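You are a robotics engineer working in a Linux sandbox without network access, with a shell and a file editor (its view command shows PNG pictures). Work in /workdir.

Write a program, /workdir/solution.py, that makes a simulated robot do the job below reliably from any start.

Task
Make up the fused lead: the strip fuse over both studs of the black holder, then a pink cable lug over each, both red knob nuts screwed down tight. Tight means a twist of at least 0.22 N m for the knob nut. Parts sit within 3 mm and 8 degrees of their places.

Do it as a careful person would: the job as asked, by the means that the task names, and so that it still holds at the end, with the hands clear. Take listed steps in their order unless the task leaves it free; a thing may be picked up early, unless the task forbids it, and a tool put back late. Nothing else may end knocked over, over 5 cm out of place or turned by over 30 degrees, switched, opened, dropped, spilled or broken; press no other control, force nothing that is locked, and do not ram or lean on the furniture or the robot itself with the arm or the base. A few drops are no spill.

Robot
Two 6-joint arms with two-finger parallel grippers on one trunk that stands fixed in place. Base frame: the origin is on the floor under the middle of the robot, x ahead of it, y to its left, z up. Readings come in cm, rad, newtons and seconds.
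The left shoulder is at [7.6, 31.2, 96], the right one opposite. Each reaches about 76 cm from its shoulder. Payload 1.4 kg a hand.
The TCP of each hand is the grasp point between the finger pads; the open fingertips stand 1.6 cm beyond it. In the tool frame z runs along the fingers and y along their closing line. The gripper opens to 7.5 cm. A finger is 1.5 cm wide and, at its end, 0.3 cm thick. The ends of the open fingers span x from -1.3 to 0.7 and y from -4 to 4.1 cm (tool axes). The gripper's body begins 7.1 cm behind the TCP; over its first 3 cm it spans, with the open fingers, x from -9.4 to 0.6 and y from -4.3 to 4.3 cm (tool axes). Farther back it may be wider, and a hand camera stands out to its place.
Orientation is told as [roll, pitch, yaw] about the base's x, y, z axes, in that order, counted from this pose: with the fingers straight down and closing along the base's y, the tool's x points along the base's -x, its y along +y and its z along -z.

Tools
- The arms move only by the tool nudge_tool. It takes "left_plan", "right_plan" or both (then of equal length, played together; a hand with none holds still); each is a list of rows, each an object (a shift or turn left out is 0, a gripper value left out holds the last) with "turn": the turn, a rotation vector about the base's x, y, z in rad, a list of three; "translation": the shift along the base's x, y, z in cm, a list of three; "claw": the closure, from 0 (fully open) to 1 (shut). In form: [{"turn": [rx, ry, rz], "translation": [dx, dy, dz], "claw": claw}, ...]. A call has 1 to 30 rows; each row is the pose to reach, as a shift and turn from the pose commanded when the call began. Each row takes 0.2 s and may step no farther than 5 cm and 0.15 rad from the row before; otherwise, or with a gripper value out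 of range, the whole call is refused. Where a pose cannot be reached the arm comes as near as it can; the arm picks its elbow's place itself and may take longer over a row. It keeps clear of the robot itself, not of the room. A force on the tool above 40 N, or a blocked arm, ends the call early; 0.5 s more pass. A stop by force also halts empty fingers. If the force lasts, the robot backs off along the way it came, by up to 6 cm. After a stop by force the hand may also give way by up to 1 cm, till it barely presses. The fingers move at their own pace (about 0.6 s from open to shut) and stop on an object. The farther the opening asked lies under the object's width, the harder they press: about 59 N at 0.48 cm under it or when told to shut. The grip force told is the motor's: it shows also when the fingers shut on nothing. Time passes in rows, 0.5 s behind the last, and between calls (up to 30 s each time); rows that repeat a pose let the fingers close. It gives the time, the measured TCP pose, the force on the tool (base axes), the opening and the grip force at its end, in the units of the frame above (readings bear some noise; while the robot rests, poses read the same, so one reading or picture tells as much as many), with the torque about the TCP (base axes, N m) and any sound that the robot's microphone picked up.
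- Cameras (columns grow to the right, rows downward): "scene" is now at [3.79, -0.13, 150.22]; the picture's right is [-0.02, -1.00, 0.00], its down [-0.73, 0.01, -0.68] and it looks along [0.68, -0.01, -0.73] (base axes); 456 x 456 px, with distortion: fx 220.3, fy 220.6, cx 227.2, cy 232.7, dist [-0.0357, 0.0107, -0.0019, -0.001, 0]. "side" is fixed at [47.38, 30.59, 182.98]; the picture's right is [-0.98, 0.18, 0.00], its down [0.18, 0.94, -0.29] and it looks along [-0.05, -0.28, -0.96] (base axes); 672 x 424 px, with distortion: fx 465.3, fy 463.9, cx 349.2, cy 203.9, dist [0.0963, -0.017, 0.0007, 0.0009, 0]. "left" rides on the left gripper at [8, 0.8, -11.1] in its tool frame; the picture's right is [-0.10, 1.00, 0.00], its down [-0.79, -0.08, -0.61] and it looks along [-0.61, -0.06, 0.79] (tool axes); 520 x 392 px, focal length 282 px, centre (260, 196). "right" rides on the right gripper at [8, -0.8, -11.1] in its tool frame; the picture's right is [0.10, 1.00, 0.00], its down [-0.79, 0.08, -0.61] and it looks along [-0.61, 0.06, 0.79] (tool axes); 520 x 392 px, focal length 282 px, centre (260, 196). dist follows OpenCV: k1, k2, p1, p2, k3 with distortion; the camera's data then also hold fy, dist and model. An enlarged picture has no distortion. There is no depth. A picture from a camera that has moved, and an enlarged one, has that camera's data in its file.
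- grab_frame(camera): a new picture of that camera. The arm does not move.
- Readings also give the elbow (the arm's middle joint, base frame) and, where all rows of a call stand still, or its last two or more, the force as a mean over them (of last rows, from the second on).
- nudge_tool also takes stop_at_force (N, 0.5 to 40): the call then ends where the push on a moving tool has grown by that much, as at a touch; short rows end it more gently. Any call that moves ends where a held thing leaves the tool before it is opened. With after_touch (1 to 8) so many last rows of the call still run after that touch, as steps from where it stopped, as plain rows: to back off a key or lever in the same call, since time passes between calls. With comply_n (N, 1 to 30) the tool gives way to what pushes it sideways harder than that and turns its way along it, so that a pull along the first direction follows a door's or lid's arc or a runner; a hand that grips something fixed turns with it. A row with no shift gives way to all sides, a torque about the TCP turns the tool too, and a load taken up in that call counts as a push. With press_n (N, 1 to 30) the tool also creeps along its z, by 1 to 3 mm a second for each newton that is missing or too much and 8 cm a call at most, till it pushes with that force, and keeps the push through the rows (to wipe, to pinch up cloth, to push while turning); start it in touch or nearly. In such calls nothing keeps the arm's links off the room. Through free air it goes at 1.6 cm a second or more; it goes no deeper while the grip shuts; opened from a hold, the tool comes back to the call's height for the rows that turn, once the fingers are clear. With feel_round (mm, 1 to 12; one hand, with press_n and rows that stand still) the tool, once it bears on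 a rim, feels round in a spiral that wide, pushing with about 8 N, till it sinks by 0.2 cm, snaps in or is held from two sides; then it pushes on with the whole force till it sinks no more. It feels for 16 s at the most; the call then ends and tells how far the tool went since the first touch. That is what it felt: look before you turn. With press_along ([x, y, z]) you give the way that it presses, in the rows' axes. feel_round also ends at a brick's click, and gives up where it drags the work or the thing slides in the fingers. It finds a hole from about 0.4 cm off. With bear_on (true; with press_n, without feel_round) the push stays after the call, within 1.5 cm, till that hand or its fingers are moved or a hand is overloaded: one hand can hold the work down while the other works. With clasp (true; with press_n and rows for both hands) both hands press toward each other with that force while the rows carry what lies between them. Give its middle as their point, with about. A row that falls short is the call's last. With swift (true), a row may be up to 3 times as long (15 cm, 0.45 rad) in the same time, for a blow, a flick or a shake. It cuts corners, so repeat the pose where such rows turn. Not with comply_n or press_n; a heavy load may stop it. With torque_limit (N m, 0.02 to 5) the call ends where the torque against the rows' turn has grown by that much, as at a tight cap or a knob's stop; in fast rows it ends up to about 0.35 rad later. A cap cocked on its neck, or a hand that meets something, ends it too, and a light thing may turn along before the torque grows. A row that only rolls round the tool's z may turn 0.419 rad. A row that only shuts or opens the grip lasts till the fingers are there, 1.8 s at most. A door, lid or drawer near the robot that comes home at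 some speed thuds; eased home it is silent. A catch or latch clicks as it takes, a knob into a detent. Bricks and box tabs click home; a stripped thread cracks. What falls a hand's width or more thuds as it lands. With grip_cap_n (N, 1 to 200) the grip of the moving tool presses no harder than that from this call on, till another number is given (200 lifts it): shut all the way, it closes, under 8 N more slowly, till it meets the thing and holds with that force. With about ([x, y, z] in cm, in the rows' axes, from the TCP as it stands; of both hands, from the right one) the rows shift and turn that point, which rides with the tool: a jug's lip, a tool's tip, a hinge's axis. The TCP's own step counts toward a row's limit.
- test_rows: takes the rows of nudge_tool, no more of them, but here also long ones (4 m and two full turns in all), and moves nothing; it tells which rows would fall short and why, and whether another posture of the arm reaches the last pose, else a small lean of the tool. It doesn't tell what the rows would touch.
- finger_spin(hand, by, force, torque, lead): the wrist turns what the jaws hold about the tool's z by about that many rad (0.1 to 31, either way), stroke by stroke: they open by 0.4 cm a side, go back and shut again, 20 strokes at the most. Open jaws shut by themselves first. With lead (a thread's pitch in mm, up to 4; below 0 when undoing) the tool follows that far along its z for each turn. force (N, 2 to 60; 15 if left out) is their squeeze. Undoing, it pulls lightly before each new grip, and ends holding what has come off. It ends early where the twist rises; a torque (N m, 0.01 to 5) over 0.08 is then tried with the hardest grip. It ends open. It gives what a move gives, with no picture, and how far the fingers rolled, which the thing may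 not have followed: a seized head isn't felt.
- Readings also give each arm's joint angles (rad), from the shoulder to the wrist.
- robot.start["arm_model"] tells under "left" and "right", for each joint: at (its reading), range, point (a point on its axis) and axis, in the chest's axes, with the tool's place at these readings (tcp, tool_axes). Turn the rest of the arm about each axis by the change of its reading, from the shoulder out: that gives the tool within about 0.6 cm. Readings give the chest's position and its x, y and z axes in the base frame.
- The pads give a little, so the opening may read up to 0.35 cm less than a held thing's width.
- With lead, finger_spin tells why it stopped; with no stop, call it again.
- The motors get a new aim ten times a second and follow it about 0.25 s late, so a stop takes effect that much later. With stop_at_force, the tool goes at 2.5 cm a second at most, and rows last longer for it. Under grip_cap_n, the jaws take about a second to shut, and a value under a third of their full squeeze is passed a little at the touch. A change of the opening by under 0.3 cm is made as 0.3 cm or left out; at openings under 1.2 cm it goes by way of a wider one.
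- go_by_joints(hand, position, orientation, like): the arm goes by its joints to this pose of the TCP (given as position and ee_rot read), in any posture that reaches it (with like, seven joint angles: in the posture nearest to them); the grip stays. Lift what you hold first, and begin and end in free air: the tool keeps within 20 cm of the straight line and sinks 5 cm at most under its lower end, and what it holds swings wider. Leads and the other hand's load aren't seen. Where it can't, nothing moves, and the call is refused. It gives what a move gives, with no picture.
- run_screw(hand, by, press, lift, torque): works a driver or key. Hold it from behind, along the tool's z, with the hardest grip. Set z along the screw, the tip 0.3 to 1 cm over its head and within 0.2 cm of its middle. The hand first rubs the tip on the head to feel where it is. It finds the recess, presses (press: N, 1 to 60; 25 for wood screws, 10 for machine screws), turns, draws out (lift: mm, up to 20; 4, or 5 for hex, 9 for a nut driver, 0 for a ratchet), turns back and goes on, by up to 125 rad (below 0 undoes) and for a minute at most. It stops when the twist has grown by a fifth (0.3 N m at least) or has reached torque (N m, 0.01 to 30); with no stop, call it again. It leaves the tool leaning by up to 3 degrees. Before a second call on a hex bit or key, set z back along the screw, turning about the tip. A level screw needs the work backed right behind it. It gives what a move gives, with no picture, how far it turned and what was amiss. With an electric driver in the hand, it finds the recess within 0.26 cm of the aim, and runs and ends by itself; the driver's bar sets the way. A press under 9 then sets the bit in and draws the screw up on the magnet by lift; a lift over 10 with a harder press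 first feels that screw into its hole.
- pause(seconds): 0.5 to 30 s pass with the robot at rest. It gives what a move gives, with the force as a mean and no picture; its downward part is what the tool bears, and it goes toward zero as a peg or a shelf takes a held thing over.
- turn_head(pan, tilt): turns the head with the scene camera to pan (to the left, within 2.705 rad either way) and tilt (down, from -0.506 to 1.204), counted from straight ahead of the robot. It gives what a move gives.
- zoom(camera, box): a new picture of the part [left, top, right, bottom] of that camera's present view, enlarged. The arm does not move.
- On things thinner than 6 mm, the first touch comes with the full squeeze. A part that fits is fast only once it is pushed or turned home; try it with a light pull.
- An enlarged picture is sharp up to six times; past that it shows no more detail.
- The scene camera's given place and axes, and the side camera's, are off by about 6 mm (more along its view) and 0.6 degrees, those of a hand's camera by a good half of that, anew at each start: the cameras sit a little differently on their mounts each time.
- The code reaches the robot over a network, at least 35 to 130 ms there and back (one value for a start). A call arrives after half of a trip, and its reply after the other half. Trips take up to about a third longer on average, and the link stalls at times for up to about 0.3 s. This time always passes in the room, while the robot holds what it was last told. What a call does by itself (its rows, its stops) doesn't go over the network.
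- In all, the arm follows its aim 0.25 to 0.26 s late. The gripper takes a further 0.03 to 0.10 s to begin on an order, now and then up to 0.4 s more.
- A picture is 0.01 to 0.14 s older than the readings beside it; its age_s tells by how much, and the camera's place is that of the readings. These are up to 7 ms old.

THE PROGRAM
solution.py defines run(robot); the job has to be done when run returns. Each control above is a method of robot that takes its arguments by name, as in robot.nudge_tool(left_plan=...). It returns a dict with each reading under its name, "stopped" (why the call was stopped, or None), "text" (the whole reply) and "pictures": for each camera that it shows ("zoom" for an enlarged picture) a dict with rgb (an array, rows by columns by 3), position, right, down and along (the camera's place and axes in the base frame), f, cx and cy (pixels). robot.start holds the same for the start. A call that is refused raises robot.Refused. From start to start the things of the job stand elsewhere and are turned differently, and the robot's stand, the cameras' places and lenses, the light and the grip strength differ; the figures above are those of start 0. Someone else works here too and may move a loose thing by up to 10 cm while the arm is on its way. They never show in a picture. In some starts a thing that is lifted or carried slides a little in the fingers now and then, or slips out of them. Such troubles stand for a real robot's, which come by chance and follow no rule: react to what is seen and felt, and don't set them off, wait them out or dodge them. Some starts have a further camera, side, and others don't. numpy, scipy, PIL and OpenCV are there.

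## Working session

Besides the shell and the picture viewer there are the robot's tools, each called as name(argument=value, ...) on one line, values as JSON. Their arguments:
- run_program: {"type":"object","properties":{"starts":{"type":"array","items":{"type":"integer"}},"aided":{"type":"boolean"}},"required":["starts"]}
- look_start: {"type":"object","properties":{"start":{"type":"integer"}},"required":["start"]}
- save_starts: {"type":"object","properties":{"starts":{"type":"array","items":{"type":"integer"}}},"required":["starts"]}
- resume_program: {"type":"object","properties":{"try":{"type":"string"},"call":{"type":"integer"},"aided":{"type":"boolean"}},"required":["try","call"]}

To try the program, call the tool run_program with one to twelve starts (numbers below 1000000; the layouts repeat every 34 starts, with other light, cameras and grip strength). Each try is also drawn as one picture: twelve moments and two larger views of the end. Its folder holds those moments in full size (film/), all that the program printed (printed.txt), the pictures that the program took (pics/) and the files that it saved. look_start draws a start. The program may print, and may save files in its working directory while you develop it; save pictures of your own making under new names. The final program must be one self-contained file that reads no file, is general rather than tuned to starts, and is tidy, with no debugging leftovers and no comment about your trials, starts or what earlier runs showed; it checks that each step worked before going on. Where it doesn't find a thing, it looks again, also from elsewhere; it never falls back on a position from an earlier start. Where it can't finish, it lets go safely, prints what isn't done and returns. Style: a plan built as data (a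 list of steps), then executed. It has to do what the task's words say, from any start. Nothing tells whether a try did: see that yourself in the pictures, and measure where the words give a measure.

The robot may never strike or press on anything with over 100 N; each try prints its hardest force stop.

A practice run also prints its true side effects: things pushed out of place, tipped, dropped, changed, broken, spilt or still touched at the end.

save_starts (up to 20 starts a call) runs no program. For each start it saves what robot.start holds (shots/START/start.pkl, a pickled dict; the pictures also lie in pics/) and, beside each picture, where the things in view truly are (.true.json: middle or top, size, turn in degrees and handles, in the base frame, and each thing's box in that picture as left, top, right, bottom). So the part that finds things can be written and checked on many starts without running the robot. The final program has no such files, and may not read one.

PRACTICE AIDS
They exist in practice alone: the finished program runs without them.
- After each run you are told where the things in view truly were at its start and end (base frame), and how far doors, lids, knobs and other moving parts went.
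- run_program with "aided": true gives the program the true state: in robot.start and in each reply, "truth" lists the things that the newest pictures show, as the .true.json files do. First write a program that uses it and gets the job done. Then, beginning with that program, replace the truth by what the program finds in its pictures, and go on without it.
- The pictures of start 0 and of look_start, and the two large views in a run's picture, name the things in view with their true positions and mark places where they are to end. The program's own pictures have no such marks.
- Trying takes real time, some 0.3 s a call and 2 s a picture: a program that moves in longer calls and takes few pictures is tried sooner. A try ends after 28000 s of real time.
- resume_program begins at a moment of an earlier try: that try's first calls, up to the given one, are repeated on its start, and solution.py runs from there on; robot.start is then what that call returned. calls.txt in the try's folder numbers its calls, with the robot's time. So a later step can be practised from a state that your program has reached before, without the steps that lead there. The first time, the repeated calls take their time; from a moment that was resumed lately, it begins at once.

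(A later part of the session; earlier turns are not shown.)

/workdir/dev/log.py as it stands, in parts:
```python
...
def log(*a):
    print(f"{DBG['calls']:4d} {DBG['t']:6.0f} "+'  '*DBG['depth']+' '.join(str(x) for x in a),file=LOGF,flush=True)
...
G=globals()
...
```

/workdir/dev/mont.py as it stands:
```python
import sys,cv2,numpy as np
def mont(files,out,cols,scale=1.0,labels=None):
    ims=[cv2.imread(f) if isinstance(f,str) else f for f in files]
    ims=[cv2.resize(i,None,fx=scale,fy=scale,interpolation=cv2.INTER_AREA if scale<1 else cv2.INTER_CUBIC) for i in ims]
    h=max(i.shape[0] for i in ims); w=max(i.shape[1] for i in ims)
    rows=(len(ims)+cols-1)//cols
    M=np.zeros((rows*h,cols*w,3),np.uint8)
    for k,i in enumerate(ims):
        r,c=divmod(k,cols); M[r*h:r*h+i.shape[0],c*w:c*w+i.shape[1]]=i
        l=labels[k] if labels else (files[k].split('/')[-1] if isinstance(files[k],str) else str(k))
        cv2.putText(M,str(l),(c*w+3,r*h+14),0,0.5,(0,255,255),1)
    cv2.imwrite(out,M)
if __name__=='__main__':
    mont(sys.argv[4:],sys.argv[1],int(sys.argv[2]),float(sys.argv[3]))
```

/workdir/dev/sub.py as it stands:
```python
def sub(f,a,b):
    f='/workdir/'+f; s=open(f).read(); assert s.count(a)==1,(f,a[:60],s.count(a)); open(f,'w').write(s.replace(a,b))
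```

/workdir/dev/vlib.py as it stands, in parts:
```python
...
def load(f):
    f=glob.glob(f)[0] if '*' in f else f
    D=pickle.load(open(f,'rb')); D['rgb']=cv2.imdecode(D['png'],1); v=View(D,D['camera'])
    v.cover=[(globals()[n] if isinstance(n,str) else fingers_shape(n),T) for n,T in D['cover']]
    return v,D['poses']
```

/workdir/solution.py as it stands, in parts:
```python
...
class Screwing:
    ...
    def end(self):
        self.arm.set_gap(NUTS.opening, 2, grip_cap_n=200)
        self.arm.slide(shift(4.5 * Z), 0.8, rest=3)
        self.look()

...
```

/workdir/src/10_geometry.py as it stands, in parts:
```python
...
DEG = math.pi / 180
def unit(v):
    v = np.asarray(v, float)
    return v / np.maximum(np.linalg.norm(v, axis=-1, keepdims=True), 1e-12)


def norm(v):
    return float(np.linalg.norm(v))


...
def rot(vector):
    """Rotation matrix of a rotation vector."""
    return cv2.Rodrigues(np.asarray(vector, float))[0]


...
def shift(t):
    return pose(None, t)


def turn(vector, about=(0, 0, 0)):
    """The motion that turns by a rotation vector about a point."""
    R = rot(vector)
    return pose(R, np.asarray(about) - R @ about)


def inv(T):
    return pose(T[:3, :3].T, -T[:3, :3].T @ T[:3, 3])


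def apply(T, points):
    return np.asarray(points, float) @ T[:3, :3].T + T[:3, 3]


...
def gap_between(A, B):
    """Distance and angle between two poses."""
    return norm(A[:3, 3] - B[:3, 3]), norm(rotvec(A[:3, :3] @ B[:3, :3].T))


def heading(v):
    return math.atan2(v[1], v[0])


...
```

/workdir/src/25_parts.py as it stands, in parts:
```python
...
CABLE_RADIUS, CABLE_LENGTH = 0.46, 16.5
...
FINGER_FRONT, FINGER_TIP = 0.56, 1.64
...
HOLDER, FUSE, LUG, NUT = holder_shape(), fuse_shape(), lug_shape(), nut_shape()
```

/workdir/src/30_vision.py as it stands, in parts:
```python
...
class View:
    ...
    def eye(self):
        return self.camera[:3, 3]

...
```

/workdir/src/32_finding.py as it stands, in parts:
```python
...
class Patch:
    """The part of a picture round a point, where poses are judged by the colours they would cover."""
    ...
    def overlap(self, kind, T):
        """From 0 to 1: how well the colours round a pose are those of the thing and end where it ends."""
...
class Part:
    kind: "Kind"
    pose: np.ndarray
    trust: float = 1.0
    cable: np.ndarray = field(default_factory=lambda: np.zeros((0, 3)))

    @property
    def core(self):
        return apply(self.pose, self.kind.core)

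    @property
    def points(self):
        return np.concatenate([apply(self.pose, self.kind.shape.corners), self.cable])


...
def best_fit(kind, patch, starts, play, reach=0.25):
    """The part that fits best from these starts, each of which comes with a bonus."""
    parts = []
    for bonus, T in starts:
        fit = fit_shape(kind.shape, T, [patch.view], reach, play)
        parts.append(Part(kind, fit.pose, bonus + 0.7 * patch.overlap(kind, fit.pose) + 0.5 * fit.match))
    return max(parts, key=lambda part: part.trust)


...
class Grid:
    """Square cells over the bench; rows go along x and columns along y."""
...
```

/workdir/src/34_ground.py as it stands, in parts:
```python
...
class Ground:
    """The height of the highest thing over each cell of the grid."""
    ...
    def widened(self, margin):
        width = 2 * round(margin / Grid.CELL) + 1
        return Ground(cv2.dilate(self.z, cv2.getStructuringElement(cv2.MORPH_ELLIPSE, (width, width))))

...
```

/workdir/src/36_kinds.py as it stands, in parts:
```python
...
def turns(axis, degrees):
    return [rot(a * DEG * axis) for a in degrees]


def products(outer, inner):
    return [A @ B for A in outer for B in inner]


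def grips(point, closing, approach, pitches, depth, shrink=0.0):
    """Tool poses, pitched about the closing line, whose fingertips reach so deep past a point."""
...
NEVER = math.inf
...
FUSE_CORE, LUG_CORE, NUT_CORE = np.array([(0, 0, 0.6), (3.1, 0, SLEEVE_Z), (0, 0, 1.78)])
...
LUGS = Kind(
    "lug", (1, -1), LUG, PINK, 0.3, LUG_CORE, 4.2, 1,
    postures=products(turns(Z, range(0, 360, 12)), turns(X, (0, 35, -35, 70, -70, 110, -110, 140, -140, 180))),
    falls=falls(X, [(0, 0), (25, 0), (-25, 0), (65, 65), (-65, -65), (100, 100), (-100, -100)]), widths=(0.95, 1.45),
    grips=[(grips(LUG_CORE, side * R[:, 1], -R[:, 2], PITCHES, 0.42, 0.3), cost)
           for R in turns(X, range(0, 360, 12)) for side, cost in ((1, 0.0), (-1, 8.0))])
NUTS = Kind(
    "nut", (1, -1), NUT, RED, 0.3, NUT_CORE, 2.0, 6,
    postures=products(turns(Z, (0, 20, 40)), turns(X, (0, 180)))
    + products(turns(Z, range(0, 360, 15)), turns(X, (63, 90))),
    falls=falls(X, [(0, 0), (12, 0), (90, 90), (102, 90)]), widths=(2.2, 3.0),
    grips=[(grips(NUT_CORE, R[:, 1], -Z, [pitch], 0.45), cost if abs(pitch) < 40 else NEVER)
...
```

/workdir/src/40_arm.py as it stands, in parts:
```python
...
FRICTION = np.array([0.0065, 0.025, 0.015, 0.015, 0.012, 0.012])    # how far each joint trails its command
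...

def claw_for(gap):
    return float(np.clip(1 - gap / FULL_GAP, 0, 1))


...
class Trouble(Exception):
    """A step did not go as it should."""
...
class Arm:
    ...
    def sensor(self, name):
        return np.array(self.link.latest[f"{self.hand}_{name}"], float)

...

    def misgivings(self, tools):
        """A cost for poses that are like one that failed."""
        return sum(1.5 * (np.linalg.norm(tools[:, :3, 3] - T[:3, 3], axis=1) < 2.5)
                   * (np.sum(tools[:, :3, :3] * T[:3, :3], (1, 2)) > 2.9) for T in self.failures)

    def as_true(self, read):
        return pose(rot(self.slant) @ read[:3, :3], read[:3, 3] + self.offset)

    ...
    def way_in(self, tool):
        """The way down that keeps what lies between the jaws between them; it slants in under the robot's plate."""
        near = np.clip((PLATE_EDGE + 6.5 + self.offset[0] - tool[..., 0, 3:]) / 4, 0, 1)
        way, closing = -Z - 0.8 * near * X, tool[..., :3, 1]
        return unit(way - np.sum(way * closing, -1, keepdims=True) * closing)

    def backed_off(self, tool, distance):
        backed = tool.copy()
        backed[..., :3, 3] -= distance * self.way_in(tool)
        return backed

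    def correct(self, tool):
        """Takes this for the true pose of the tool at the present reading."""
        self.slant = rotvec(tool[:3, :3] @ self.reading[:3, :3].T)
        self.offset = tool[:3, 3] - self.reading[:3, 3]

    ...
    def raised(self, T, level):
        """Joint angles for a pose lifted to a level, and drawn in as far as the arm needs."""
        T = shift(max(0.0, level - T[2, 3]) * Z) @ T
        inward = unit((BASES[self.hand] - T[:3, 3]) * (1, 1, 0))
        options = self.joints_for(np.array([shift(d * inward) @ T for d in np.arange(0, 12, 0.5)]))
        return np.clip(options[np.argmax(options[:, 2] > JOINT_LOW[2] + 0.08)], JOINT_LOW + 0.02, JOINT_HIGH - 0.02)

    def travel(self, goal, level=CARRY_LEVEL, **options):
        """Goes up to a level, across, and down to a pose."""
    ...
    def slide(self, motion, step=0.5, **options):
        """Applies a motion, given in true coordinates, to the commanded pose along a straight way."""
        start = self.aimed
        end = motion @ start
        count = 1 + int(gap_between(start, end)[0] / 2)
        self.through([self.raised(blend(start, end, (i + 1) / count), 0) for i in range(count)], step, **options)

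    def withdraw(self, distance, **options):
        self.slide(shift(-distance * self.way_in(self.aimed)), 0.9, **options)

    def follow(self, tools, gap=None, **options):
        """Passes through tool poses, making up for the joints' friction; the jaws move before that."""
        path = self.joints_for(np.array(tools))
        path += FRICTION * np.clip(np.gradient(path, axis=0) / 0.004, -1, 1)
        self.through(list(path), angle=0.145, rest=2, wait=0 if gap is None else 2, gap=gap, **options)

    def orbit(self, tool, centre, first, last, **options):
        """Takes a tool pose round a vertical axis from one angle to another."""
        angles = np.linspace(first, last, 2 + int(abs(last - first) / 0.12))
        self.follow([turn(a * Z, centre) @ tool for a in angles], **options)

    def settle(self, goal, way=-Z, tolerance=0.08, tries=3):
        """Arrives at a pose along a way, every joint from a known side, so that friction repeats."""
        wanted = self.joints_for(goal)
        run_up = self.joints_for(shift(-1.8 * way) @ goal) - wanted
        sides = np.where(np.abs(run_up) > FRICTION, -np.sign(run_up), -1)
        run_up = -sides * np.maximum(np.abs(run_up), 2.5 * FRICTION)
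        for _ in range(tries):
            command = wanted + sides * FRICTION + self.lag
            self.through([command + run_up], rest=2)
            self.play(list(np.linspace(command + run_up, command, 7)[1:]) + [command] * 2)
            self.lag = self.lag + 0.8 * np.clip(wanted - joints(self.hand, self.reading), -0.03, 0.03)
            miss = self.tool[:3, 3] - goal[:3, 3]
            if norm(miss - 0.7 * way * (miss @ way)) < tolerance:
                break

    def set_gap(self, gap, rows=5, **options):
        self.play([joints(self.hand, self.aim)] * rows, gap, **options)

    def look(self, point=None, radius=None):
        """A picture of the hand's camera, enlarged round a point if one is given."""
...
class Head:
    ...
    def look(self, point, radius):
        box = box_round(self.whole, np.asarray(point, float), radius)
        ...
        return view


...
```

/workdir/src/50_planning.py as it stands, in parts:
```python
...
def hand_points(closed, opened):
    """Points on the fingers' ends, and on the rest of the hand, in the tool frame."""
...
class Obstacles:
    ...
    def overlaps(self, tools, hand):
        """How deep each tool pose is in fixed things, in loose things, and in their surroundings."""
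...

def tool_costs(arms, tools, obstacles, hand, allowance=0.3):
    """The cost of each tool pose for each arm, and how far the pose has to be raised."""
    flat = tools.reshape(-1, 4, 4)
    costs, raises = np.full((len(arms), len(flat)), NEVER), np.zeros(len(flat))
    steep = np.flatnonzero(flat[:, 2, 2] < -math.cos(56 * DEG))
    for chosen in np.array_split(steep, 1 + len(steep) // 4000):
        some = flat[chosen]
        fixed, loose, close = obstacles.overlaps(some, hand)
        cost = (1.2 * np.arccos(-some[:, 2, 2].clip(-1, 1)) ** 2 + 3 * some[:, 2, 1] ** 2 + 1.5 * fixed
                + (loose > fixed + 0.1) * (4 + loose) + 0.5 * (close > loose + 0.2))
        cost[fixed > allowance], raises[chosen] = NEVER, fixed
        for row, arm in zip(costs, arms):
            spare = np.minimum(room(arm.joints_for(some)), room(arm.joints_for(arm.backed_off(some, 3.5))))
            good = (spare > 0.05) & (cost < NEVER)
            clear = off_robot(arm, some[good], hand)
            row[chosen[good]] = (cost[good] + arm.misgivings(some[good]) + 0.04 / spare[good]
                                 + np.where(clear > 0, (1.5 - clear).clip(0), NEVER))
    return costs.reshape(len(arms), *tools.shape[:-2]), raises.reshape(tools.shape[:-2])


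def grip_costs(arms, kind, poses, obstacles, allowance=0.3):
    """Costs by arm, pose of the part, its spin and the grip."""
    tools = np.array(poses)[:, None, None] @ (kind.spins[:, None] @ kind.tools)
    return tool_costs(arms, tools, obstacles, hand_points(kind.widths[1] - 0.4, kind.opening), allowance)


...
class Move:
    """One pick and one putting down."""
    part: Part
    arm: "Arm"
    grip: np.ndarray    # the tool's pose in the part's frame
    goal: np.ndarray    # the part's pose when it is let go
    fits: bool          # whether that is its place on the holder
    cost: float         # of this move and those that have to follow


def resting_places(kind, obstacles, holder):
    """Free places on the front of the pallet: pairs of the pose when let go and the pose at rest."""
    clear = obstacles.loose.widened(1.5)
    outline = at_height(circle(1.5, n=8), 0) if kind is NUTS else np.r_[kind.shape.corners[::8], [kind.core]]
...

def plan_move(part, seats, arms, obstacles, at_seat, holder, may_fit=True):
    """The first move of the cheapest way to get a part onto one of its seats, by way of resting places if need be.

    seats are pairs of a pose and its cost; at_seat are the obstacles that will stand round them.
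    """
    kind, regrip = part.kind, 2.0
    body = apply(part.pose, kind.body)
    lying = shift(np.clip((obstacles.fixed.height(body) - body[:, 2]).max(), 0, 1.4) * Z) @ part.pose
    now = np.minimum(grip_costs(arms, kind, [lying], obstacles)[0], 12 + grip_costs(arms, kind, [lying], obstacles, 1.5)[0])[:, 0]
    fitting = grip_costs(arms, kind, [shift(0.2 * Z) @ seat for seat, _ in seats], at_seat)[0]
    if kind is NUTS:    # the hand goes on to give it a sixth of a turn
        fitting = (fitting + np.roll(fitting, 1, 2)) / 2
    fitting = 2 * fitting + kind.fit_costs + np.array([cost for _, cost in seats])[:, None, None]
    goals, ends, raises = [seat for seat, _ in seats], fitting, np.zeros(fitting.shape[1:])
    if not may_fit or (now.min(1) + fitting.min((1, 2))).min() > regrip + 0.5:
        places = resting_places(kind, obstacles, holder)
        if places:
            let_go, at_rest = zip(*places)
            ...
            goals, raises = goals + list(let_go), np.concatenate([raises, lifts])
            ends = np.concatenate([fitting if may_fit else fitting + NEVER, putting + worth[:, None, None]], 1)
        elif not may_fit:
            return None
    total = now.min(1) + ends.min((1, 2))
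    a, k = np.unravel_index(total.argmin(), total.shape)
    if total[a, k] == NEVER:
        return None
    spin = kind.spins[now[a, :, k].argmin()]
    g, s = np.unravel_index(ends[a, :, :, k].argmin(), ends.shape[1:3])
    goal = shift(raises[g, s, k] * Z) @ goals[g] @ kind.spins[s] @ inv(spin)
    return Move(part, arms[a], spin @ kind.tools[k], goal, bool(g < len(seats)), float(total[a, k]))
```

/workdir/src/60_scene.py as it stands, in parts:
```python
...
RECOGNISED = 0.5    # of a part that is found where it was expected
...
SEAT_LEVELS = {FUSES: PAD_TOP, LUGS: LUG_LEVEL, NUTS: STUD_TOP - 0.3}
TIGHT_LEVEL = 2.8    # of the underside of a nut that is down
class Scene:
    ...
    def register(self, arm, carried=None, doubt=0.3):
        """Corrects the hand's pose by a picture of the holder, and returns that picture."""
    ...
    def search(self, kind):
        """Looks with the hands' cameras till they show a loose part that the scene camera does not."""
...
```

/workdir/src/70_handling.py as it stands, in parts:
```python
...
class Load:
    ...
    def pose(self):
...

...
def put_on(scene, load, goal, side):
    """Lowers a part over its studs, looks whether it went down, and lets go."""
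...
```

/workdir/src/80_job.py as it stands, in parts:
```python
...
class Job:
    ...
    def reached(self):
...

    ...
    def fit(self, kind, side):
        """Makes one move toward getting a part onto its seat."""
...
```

View /tmp/m.png

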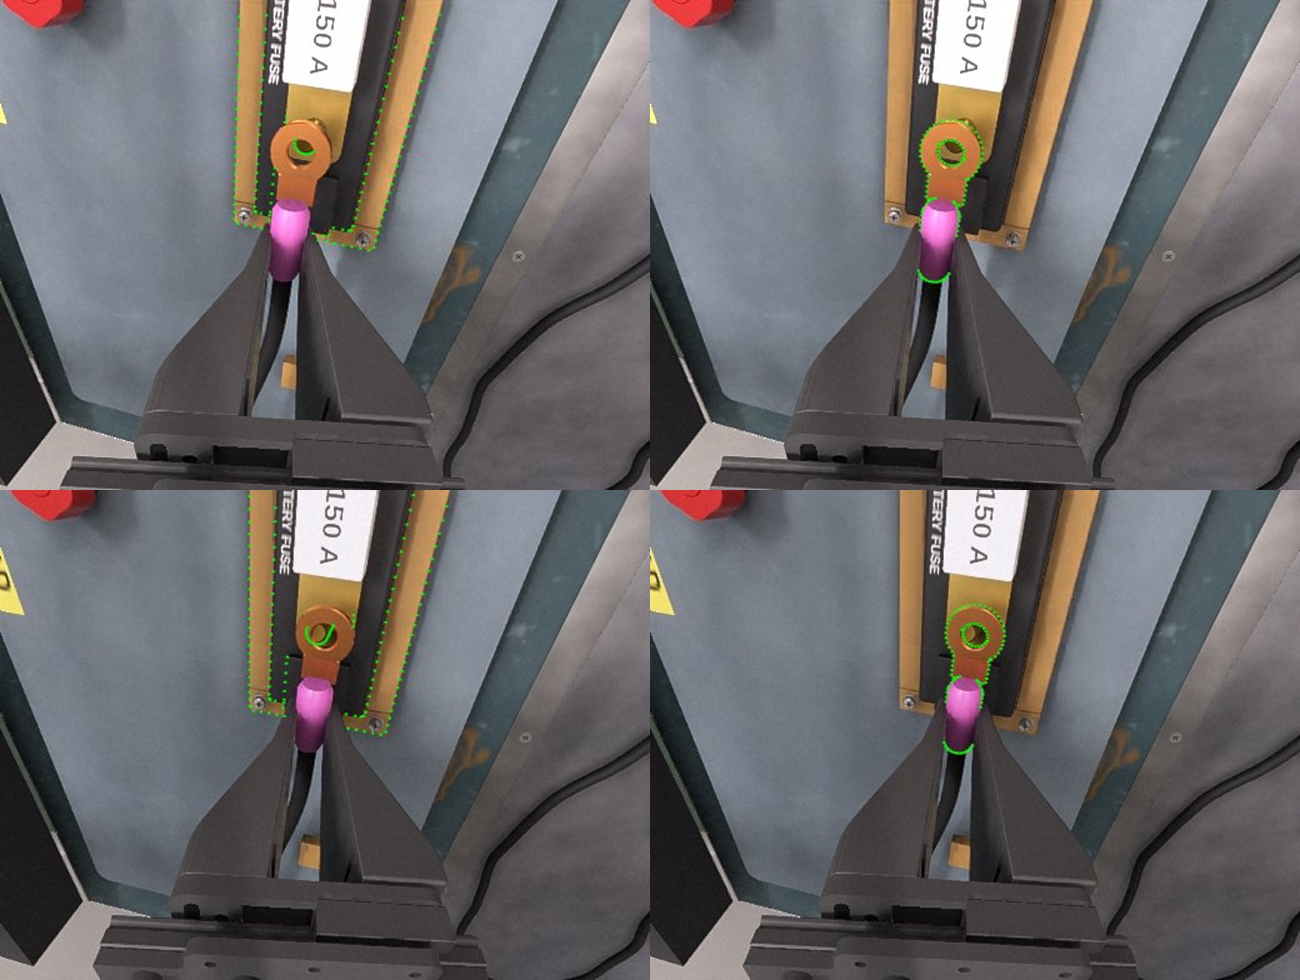

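```bash
cd /workdir && cat dev/vlib.py; cat > dev/a1.py <<'E'
import re,glob,pickle,sys
sys.path.insert(0,'dev')
from vlib import *
np.set_printoptions(precision=2,suppress=True,linewidth=200)
small=[];big=[]
for run in sorted(glob.glob('runs/026_*')):
    txt=open(run+'/log.txt').read().splitlines()
    m=[re.search(r'locate_holder -> \[(.*?)\] y(\S+)',l) for l in txt]; m=[x for x in m if x][0]
    last=None
    for l in txt:
        if 'TROUBLE in check_seat : the nut' in l: break
        m=re.search(r'find_holder -> (d\d+) m(\S+) shown(\d+) d\[(.*?)\] \[(.*?)\]',l)
        if not m: continue
        D=pickle.load(open(glob.glob(f'{run}/{m[1]}_holder.pkl')[0],'rb'))
        d=np.array(m[4].split(),float); r=np.radians(np.array(m[5].split(),float))
        P=D['poses'][0]; G=pose(rot(-r)@P[:3,:3],P[:3,3]-d); C=G@inv(P)
        tool=D['cover'][0][1]; wrist=apply(tool,(-4.4,0,-16.63)); eye=D['camera'][:3,3]
        row=np.r_[[norm(apply(C,p)-p) for p in (P[:3,3],tool[:3,3],eye,wrist)],np.degrees(norm(r))]
        good=int(m[3])>50 and float(m[2])>0.4
        if last is not None and good and last[1]:
            dist,ang=gap_between(last[0],tool)
            (small if dist<6.5 and ang<0.3 else big).append(row)
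        last=(tool,good)
for n,a in(('small',small),('big',big)):
    a=np.array(a); print(n,len(a),'holder tcp eye wrist deg'); print(np.percentile(a,[50,80,95,100],axis=0))
E
python3 dev/a1.py
```

```text
import glob,pickle,json,sys,time,os
for f in sorted(glob.glob('/workdir/src/[0-8]*.py')): exec(compile(open(f).read(),f,'exec'))
from mont import mont
np.set_printoptions(precision=3,suppress=True,linewidth=200)
def cam_of(p):
    R=np.c_[p['right'],p['down'],p['along']]; u,_,vt=np.linalg.svd(R); return pose(u@vt,p['position'])
def mkview(p): return View(p,cam_of(p))
def draw(view,items,k=1):
    im=cv2.resize(view.rgb[...,::-1].copy(),None,fx=k,fy=k,interpolation=cv2.INTER_CUBIC)
    for sh,T,*c in items:
        _,_,px,n,l,cues=contour(sh,T,view)
        for p in px: cv2.circle(im,tuple(int(round(v*16)) for v in (p+0.5)*k-0.5),10,c[0] if c else (0,255,0),-1,cv2.LINE_AA,4)
    return im
def load(f):
    f=glob.glob(f)[0] if '*' in f else f
    D=pickle.load(open(f,'rb')); D['rgb']=cv2.imdecode(D['png'],1); v=View(D,D['camera'])
    v.cover=[(globals()[n] if isinstance(n,str) else fingers_shape(n),T) for n,T in D['cover']]
    return v,D['poses']
small 90 holder tcp eye wrist deg
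[[0.06 0.07 0.13 0.16 0.34]
 [0.19 0.21 0.27 0.29 0.64]
 [0.37 0.41 0.47 0.53 0.97]
 [0.44 0.57 0.93 1.08 1.74]]
big 45 holder tcp eye wrist deg
[[0.33 0.34 0.47 0.56 1.03]
 [0.45 0.49 0.69 0.79 1.87]
 [1.16 0.77 1.49 1.27 2.99]
 [2.59 2.62 2.75 2.71 5.72]]
```

```bash
cd /workdir && awk '$1>=730 && $1<=745' runs/026_start74/log.txt | grep -v -E "truth|off_seat"| cut -c1-170 | sed 's/  */ /g'; grep -B7 -A1 "STOP" runs/026_start74/log.txt | grep -v truth| cut -c1-220 | sed 's/  */ /g'; for s in 58 68 74; do awk '/tighten \[/{n=0} /stroke ->/{n++} /TIGHT/{printf "%d ",n}' runs/026_start$s/log.txt; echo; done; cat src/20_shapes.py | sed -n 38,106p
```

```text
 730 1564 best_fit -> d179 lug [ 37.77 -11.42 81.9 ] y147 t0 tr0.79 ERR[-0.14 0.02 0.04] true y148 t0
 730 1564 swing -> -1 -122.2
 730 1564 choose_grip -> right [ 37.93 -11.51 85.25] lean8 side0 x-27body
 730 1564 loosen 1
 730 1564 begin 
 732 1569 find_holder -> d180 m0.63 shown66 d[-0.29 0.12 -0.42] [ 0.68 -1.4 0.09]
 732 1569 check_seat nut -1
 733 1569 find_holder -> d181 m0.66 shown62 d[-0. 0. 0.] [ 0.01 -0.08 0.01]
 733 1569 best_fit -> d182 nut [ 37.78 -11.3 82.51] y55 t2 tr0.85 ERR[0. 0.1 0.31] true y177 t0
 733 1569 check_seat -> [ 0.13 -0.46]
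 733 1569 choose_grip -> right [ 37.77 -11.43 85.2 ] lean0 side0 x-5body
 737 1578 settle -> right miss [-0.04 0.06 -0.05] 0.2
 738 1578 find_holder -> d183 m0.65 shown70 d[ 0.14 -0.21 0.18] [-0.25 1.41 -0.18]
 744 1588 settle -> right miss [-0.7 -0.04 0.52] 1.8
 745 1592 TROUBLE in turn_knob : the fingers have lost the knob
 745 1592 clear_hands []
 965 2060 off_seat -> [ 0.13 -0.76]
 965 2060 check_seat -> [ 0.13 -0.76]
 965 2060 choose_grip -> right [ 37.94 -11.87 85.27] lean20 side0 x110cam
 969 2068 settle -> right miss [-0.03 -0.11 0.13] 0.2
 970 2068 find_holder -> d251 m0.62 shown59 d[ 0.1 -0.27 0.06] [-0.27 -0.84 -0.22]
 972 2072 settle -> right miss [ 0. -0.04 -0.12] 0.2
 975 2078 stroke -> TIGHT gap2.66 tw 0.17 0.36 0.63 h-0.01 drift[0. 0. 0.]
 976 2080 STOP nudge_tool None [('right hand out of reach, approached as far as the arm can', "row 1 (row 1: the arm can't take that pose from this posture; short by 0.0 cm and 0.07 rad)")]
 976 2080 TROUBLE in tighten : the right arm was stopped: right hand out of reach, approached as far as the arm can
37 1 36 2 2 1 
37 1 
38 1 37 1 1 1 1 1 2 

    def edges(self, rings, cue=ANY, hole=False, creases=True, step=0.2, skip=()):
        """Adds the surface that joins the rings; skip names rings whose edges do not show."""
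        rings = np.asarray(rings, float)
        ahead = np.roll(rings, -1, 1)
        side = unit(np.cross(ahead[1:] - rings[:-1], rings[1:] - ahead[:-1]))
        if np.sum(side[0] * (rings[0] - rings[0].mean(0))) * (-1 if hole else 1) < 0:
            side = -side
        cap = np.broadcast_to(unit(np.cross(rings[0], ahead[0]).sum(0)), rings[:1].shape)
        cap = cap * np.sign(cap[0, 0] @ (rings[-1].mean(0) - rings[0].mean(0)))
        faces = np.concatenate([-cap, side, cap])
        shown = [i for i in range(len(rings)) if i not in skip]
        lines = np.concatenate([
            np.concatenate([rings, ahead, faces[:-1], faces[1:]], -1)[shown].reshape(-1, 12),
            np.concatenate([rings[:-1], rings[1:], np.roll(side, 1, 1), side], -1).reshape(-1, 12)])
        rows = []
        for a, b, n1, n2 in lines.reshape(-1, 4, 3):
            count = max(1, round(norm(b - a) / step))
            crease = creases and n1 @ n2 < 0.6
            rows += [[*(a + (b - a) * (i + 0.5) / count), *((b - a) / count), *n1, *n2, crease, cue, hole]
                     for i in range(count)]
        self.samples = np.concatenate([self.samples, rows])
        return self

    def block(self, points, cue=ANY, holes=()):
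        self.blocks.append(Block(points, cue, holes))
        return self

    def solid(self, rings, cue=ANY, holes=(), **how):
        return self.edges(rings, cue, **how).block(rings, cue, holes)

    @property
    def corners(self):
        return np.concatenate([block.points for block in self.blocks if block.cue != ANY])

    def hides(self, T, points, eye):
        back = inv(T)
        points, eye = apply(back, points), apply(back, eye)
        hidden = np.zeros(len(points), bool)
        for block in self.blocks:
            hidden |= block.hides(points, eye)
        return hidden


def circle(radius, x=0.0, y=0.0, n=32):
    a = np.arange(n) * 2 * math.pi / n
    return np.c_[x + radius * np.cos(a), y + radius * np.sin(a)]


def rectangle(x0, x1, y0, y1, corner=0.0):
    if not corner:
        return np.array([(x1, y1), (x0, y1), (x0, y0), (x1, y0)], float)
    middles = rectangle(x0 + corner, x1 - corner, y0 + corner, y1 - corner)
    return np.array([m + corner * np.array([math.cos(a), math.sin(a)]) for k, m in enumerate(middles)
                     for a in (k + np.linspace(0, 1, 5)) * math.pi / 2])


def at_height(outline, z):
    return np.c_[outline, np.full(len(outline), z)]


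def prism(outline, z0, z1):
    return np.array([at_height(outline, z0), at_height(outline, z1)])


def lathe(profile, x=0.0, y=0.0, n=32):
    return np.array([at_height(circle(r, x, y, n), z) for r, z in profile])
```

```bash
cd /workdir && cp -r src /tmp/src_026
cat > src/75_screwing.py <<'E'
# ---------------------------------------------------------------- screwing down

STROKE, PITCH = 60 * DEG, 0.125
THREAD_STROKES = round((SEAT_LEVELS[NUTS] - TIGHT_LEVEL) / PITCH * 2 * math.pi / STROKE)
SQUEEZE, TIGHT_TWIST = 40, 0.38    # N on the knob; N m beyond what the wrist shows while the nut runs free
SCREW_GRIPS = np.array(grips(NUT_CORE, Y, -Z, range(-48, 33, 4), 0.42, 0.45))


@dataclass
class Thread:
    """What is known of a nut's way down its stud."""
    strokes: float = 0.0
    free_twists: list = field(default_factory=list)

    @property
    def height(self):
        """Of the nut over the level at which it is tight."""
        return max(0.0, THREAD_STROKES - self.strokes) * PITCH * STROKE / (2 * math.pi)


class Screwing:
    """A hand round a knob, which turns it a sixth of a turn at a time."""

    def __init__(self, scene, side, thread):
        self.scene, self.side, self.thread, self.stud = scene, side, thread, scene.stud(side)
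        self.angle, self.drift = 0.0, np.zeros(3)
        self.arm, self.low_tool = self.choose_grip()

    def choose_grip(self):
        """The best hand, and its pose on the tight knob at the start of a stroke."""
        scene = self.scene
        uprights = np.array([pose(R, self.stud + (TIGHT_LEVEL + 0.2) * Z) for R in turns(Z, range(0, 360, 15))])
        tools, obstacles = uprights[:, None] @ SCREW_GRIPS, scene.obstacles(without=scene.seated[NUTS, self.side])
        costs = tool_costs(scene.arms, tools, obstacles, hand_points(2.5, NUTS.opening))[0]
        costs += 0.6 * (tools[..., :3, 1] @ scene.seated[LUGS, self.side].pose[:3, 0]) ** 2    # off the lug's sleeve
        costs = np.maximum.reduce([np.roll(costs, k, 1) for k in range(5)])
        a, s, k = np.unravel_index(costs.argmin(), costs.shape)
        if costs[a, s, k] == NEVER:
            raise Trouble("no hand can turn the nut")
        return scene.arms[a], shift(-0.2 * Z) @ tools[s, k]

    @property
    def tool(self):
        return shift(self.thread.height * Z) @ self.low_tool

    def centre_on_nut(self):
        """Corrects the hand's pose by a picture of the nut, which is known to be on the stud."""
        arm, nut = self.arm, pose(np.eye(3), self.stud + (TIGHT_LEVEL + self.thread.height) * Z)
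        patch = Patch(arm.look(apply(nut, NUT_CORE), 4), apply(nut, NUT_CORE), NUTS.radius + 1.2)
        starts = [(0, patch.slide(NUTS, nut @ pose(R))[1]) for R in turns(Z, (0, 20, 40))]
        seen = best_fit(NUTS, patch, starts, (0.3, 0.3, 0.3, 0.02, 0.02, 0.2))
        if seen.trust < RECOGNISED:
            raise Trouble(f"the {arm.hand} camera does not show the nut")
        arm.correct(shift(apply(nut, NUT_CORE) - seen.core) @ arm.tool)

    def __enter__(self):
        arm = self.arm
        try:
            arm.travel(shift(4.5 * Z) @ self.tool, gap=NUTS.opening, rest=3)
            with suppress(Trouble):
                self.scene.register(arm, doubt=1.2)
            arm.settle(shift(2.5 * Z) @ self.tool, tries=2)
            self.centre_on_nut()
            if arm.reach_for(self.tool) > 0.5:
                raise Trouble("the fingers do not go round the knob")
        except Trouble:
            arm.failures.append(self.tool)
            raise
        return self

    def __exit__(self, failure, *_):
        if failure:
            self.arm.failures.append(self.tool)
        else:
            self.arm.set_gap(NUTS.opening, 2, grip_cap_n=200)
            self.arm.slide(shift(4.5 * Z), 0.8)

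    def turn_knob(self, angle, squeeze=None):
        """Turns to an angle of the stroke, gripping first if a squeeze is given; returns the twist."""
        grip = {"gap": 0, "grip_cap_n": squeeze} if squeeze else {}
        self.arm.orbit(self.tool, self.stud, self.angle, angle, **grip)
        if not NUTS.widths[0] < self.arm.gap < NUTS.widths[1]:
            raise Trouble("the fingers have lost the knob")
        self.thread.strokes += (self.angle - angle) / STROKE
        self.angle = angle
        return float(self.arm.sensor("wrist_torque")[2])

    def move_open(self, angle):
        if angle != self.angle:
            self.arm.orbit(shift(self.drift) @ self.tool, self.stud + self.drift, self.angle, angle, gap=NUTS.opening)
            wanted = turn(angle * Z, self.stud) @ self.tool
            self.drift = np.clip(self.drift + 0.6 * (wanted[:3, 3] - self.arm.tool[:3, 3]), -0.8, 0.8)
            self.angle = angle

    def stroke(self, steps):
        """Grips anew and turns on in so many steps; stops and returns True where the twist is reached."""
        self.move_open(0.0)
        twists = self.thread.free_twists
        for angle in np.linspace(0, -STROKE, steps + 1)[1:]:
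            twist = self.turn_knob(angle, None if self.angle else SQUEEZE)
            if twist - np.clip(np.median(twists or [0.2]), 0.05, 0.2) > TIGHT_TWIST:
                return True
            twists.append(twist)
        return False

    def screw_down(self):
        """Turns till the nut is tight: in whole strokes at first, in short steps near the thread's end."""
        if not any(self.stroke(1 if self.thread.strokes < THREAD_STROKES - 5 else 4) for _ in range(THREAD_STROKES + 15)):
            raise Trouble("the nut does not get tight")
        if self.thread.strokes < THREAD_STROKES * 0.6:
            self.ease(min(6, int(self.thread.strokes) + 2))
            raise Trouble("the nut binds before it is down")

    def ease(self, strokes=1):
        for _ in range(strokes):
            self.move_open(-STROKE)
            self.turn_knob(0.0, 200)


def fork_poses(stud, headings, down, sign):
    """Tool poses that point one way and straddle a cable as it swings round its stud."""
    cables = np.c_[np.cos(headings), np.sin(headings), 0 * headings]
    return [pose(np.c_[np.cross(closing, down), closing, down], stud + 6.5 * cable + 3.1 * Z + (0.9 - FINGER_TIP) * down)
            for cable, closing in zip(cables, sign * unit(np.cross(down, cables)))]


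def swing_lug(scene, side, angle):
    """Leads the cable round the stud between the open fingers: by an angle, or by as much of it as a hand can."""
    lug, stud = scene.seated[LUGS, side], scene.stud(side)
    downs = [-R[:, 2] for R in [np.eye(3)] + products(turns(Z, range(0, 360, 30)), turns(Y, range(10, 51, 10)))]
    for share in (1, 0.5, 0.25):
        headings = heading(lug.core - stud) + np.linspace(0, share * angle, 3 + int(abs(share * angle) / 0.15))
        paths = np.array([fork_poses(stud, headings, down, sign) for down in downs for sign in (1, -1)])
        costs = tool_costs(scene.arms, paths, scene.obstacles(without=lug), hand_points(1.1, 3.0))[0].max(2)
        a, k = np.unravel_index(costs.argmin(), costs.shape)
        if costs[a, k] < NEVER:
            break
    else:
        raise Trouble("no hand can reach the cable")
    arm, path = scene.arms[a], paths[k]
    try:
        arm.travel(arm.backed_off(path[0], 4), gap=3.0, rest=3)
        with suppress(Trouble):
            scene.register(arm, doubt=1.2)
        if arm.reach_for(path[0]) > 0.6:
            raise Trouble("the fingers do not go round the cable")
        arm.follow(path, gap=2 * CABLE_RADIUS + 0.3)
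    except Trouble:
        arm.failures.append(path[0])
        raise
    arm.set_gap(3.0, 2)
    arm.withdraw(5)


E
cat > /tmp/ed.py <<'E'
import sys; sys.path.insert(0,'dev')
from sub import sub
# ---- arm
sub('src/40_arm.py','np.abs(run_up) > FRICTION, -np.sign','np.abs(run_up) > FRICTION / 3, -np.sign')
sub('src/40_arm.py','''    def set_gap(self''','''    def reach_for(self, goal):
        """Brings the open fingers to a pose, or eases off what they meet on the way; returns how far they stay short."""
        way, lag = self.way_in(goal), self.lag
        self.settle(goal, way, 0.12, 2)
        short = float((goal[:3, 3] - self.tool[:3, 3]) @ way)
        if short > 0.3:
            self.lag = lag
            self.settle(shift(-(short + 0.1) * way) @ goal, way, tries=1)
        return short

    def set_gap(self''')
sub('src/40_arm.py','''    def misgivings(self, tools):
        """A cost for poses that are like one that failed."""
        return sum(1.5 * (np.linalg.norm(tools[:, :3, 3] - T[:3, 3], axis=1) < 2.5)
                   * (np.sum(tools[:, :3, :3] * T[:3, :3], (1, 2)) > 2.9) for T in self.failures)
''','''    def misgivings(self, tools):
        """A cost for poses that are like one that failed."""
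        return sum(1.5 * alike(tools, T, 2.5) for T in self.failures)

    def is_over(self, tools):
        return alike(tools, self.tool, 7)
''')
sub('src/40_arm.py','''def claw_for(gap):''','''def alike(tools, T, distance):
    """Which of the poses lie near another and are turned much as it is."""
    return ((np.linalg.norm(tools[..., :3, 3] - T[:3, 3], axis=-1) < distance)
            & (np.sum(tools[..., :3, :3] * T[:3, :3], (-1, -2)) > 2.9))


def claw_for(gap):''')
# ---- parts
sub('src/32_finding.py','''    trust: float = 1.0
    cable: np.ndarray = field(default_factory=lambda: np.zeros((0, 3)))
''','''    trust: float
    eye: np.ndarray    # from where it was found
    skew: np.ndarray = field(default_factory=lambda: np.zeros(3))    # how far a hand finds it from there
    cable: np.ndarray = field(default_factory=lambda: np.zeros((0, 3)))
''')
sub('src/32_finding.py','''        parts.append(Part(kind, fit.pose, bonus + 0.7 * patch.overlap(kind, fit.pose) + 0.5 * fit.match))''',
'''        trust = bonus + 0.7 * patch.overlap(kind, fit.pose) + 0.5 * fit.match
        parts.append(Part(kind, fit.pose, trust, patch.view.eye))''')
sub('src/34_ground.py','''        width = 2 * round(margin / Grid.CELL) + 1
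        return Ground(cv2.dilate(self.z, cv2.getStructuringElement(cv2.MORPH_ELLIPSE, (width, width))))''',
'''        """The ground with every high thing wider by a margin; below zero, narrower."""
        width, change = 2 * round(abs(margin) / Grid.CELL) + 1, cv2.dilate if margin > 0 else cv2.erode
        return Ground(change(self.z, cv2.getStructuringElement(cv2.MORPH_ELLIPSE, (width, width))))''')
# ---- planning
sub('src/50_planning.py','''def tool_costs(arms, tools, obstacles, hand, allowance=0.3):
    """The cost of each tool pose for each arm, and how far the pose has to be raised."""''',
'''def tool_costs(arms, tools, obstacles, hand, allowance=0.3, skew=(0, 0, 0)):
    """The cost of each tool pose for each arm, and how far the pose has to be raised; the obstacles lie off by skew."""''')
sub('src/50_planning.py','obstacles.overlaps(some, hand)','obstacles.overlaps(inv(shift(skew)) @ some, hand)')
sub('src/50_planning.py','''def grip_costs(arms, kind, poses, obstacles, allowance=0.3):''','''def grip_costs(arms, kind, poses, obstacles, allowance=0.3, skew=(0, 0, 0)):''')
sub('src/50_planning.py','kind.opening), allowance)','kind.opening), allowance, skew)')
sub('src/50_planning.py','''    body = apply(part.pose, kind.body)
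    lying = shift(np.clip((obstacles.fixed.height(body) - body[:, 2]).max(), 0, 1.4) * Z) @ part.pose
    now = np.minimum(grip_costs(arms, kind, [lying], obstacles)[0], 12 + grip_costs(arms, kind, [lying], obstacles, 1.5)[0])[:, 0]
''','''    now, shallow = pick_costs(part, arms, obstacles)
''')
sub('src/50_planning.py','''def plan_move(''','''def pick_costs(part, arms, obstacles):
    """Costs by arm, spin and grip, and how far each grip has to be raised; a hand that is there already comes cheaper."""
    kind = part.kind
    body = apply(part.pose, kind.body) - part.skew
    sunk = np.clip((obstacles.fixed.widened(-0.5).height(body) - body[:, 2]).max(), 0, 1.4)
    costs, raises = grip_costs(arms, kind, [part.pose], obstacles, 1.0, part.skew - sunk * Z)
    there = np.array([arm.is_over(part.pose @ kind.spins[:, None] @ kind.tools) for arm in arms])
    return costs[:, 0] + 20 * (raises[0] - 0.3).clip(0) - 0.8 * there, raises[0]


def plan_move(''')
sub('src/50_planning.py','''    spin = kind.spins[now[a, :, k].argmin()]
''','''    taken = now[a, :, k].argmin()
    grip = inv(part.pose) @ shift(shallow[taken, k] * Z) @ part.pose @ kind.spins[taken] @ kind.tools[k]
''')
sub('src/50_planning.py','''@ kind.spins[s] @ inv(spin)
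    return Move(part, arms[a], spin @ kind.tools[k], goal''','''@ kind.spins[s] @ inv(kind.spins[taken])
    return Move(part, arms[a], grip, goal''')
sub('src/50_planning.py','''    cost: float         # of this move and those that have to follow
''','''    cost: float         # of this move and those that have to follow

    @property
    def tool(self):
        return self.part.pose @ self.grip
''')
E
python3 /tmp/ed.py; grep -n "def shift" -A3 src/10_geometry.py; cat dev/t5.py
```

```text
41:def shift(t):
42-    return pose(None, t)
43-
44-
import sys; sys.path.insert(0,'/workdir/dev')
from vlib import *
names={'strip fuse':FUSES,'crimped ring lug':LUGS,'knob nut':NUTS}
class Rb: start=pickle.load(open('/workdir/shots/0/start.pkl','rb'))
def desc(m):
    if not m: return 'NONE'
    def d(T): q=m.arm.joints_for(T); return f"lean{angle_between(T[:3,2],-Z)/DEG:.0f}/side{math.asin(T[2,1])/DEG:.0f}/{'cam' if T[2,0]<0 else 'body'}/room{room(q):.2f}"
    return f"{m.arm.hand} {d(m.part.pose@m.grip)} -> {'FIT' if m.fits else apply(m.goal,m.part.kind.core)[:2].round()} tilt{tilt_of(m.goal)/DEG:.0f} {d(m.goal@m.grip)} c{m.cost:.1f}"
if __name__=='__main__':
  for d in sorted(glob.glob('/workdir/runs/020_start*'),key=lambda s:int(s.split('start')[1])):
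    D=pickle.load(open(d+'/survey.pkl','rb')); s=d.split('start')[1]
    if len(sys.argv)>1 and s not in sys.argv[1:]: continue
    job=Job(Rb); sc=job.scene; halves=[mkview(p) for p in D['halves']]
    t,p=[z for z in D['zooms'] if z[0]['name']=='strip fuse holder'][0]
    H=fit_shape(HOLDER,holder_guesses(halves)[0],[mkview(p)],.6,(1,1,.01,.001,.001,.1)).pose; sc.holder=H; sc.ground=fixture(H)
    for a in sc.arms: a.offset=np.r_[H[:2,3]-t['centre'][:2],0]
    dark=from_above(halves,DARK,80)
    for t,p in D['zooms']:
        if t['name'] in names:
            part=sc.close_up(names[t['name']],lambda *a:mkview(p),np.array(t['centre']))
            if part.trust<.6: part=Part(NUTS,pose(rot(-math.pi/2*Z)@rot(math.pi/2*X),np.array(t['centre'])+(1.2,0,0)+sc.arms[0].offset))
            if part.kind is LUGS: part.cable=trace_cable(part.pose,dark,sc.ground)
            sc.loose.append(part)
    print('==',s,H[:2,3].round())
    for args in [p.arguments for p in PLAN[1:6]]:
        for i in range(6):
            t0=time.time(); m,_=job.next_move(*args); p=m.part
            if not m.fits or m.cost>2: print(' ',args[0].name,args[1],'|',p.kind.name,p.core[:2].round(),f"t{tilt_of(p.pose)/DEG:.0f}",desc(m),f"{time.time()-t0:.1f}s")
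            p.pose=m.goal
            if tilt_of(m.goal)<.8: p.pose=shift(-(m.goal[2,3]-79.4)*Z*(not m.fits))@turn(swing(m.goal[:3,2],Z),m.goal[:3,3])@m.goal
            if p.kind is LUGS: p.cable=apply(p.pose,np.arange(5,22)[:,None]*X+.5*Z); p.cable[:,2]=np.maximum(79.9,p.cable[:,2]-np.arange(17)*.25)
            if m.fits: sc.loose=[q for q in sc.loose if q is not p]; sc.seated[args]=p; break
    for side in (1,-1):
        s=Screwing(sc,side); print('  screw',side,s.arm.hand,f"lean{angle_between(s.tool[:3,2],-Z)/DEG:.0f}")
```

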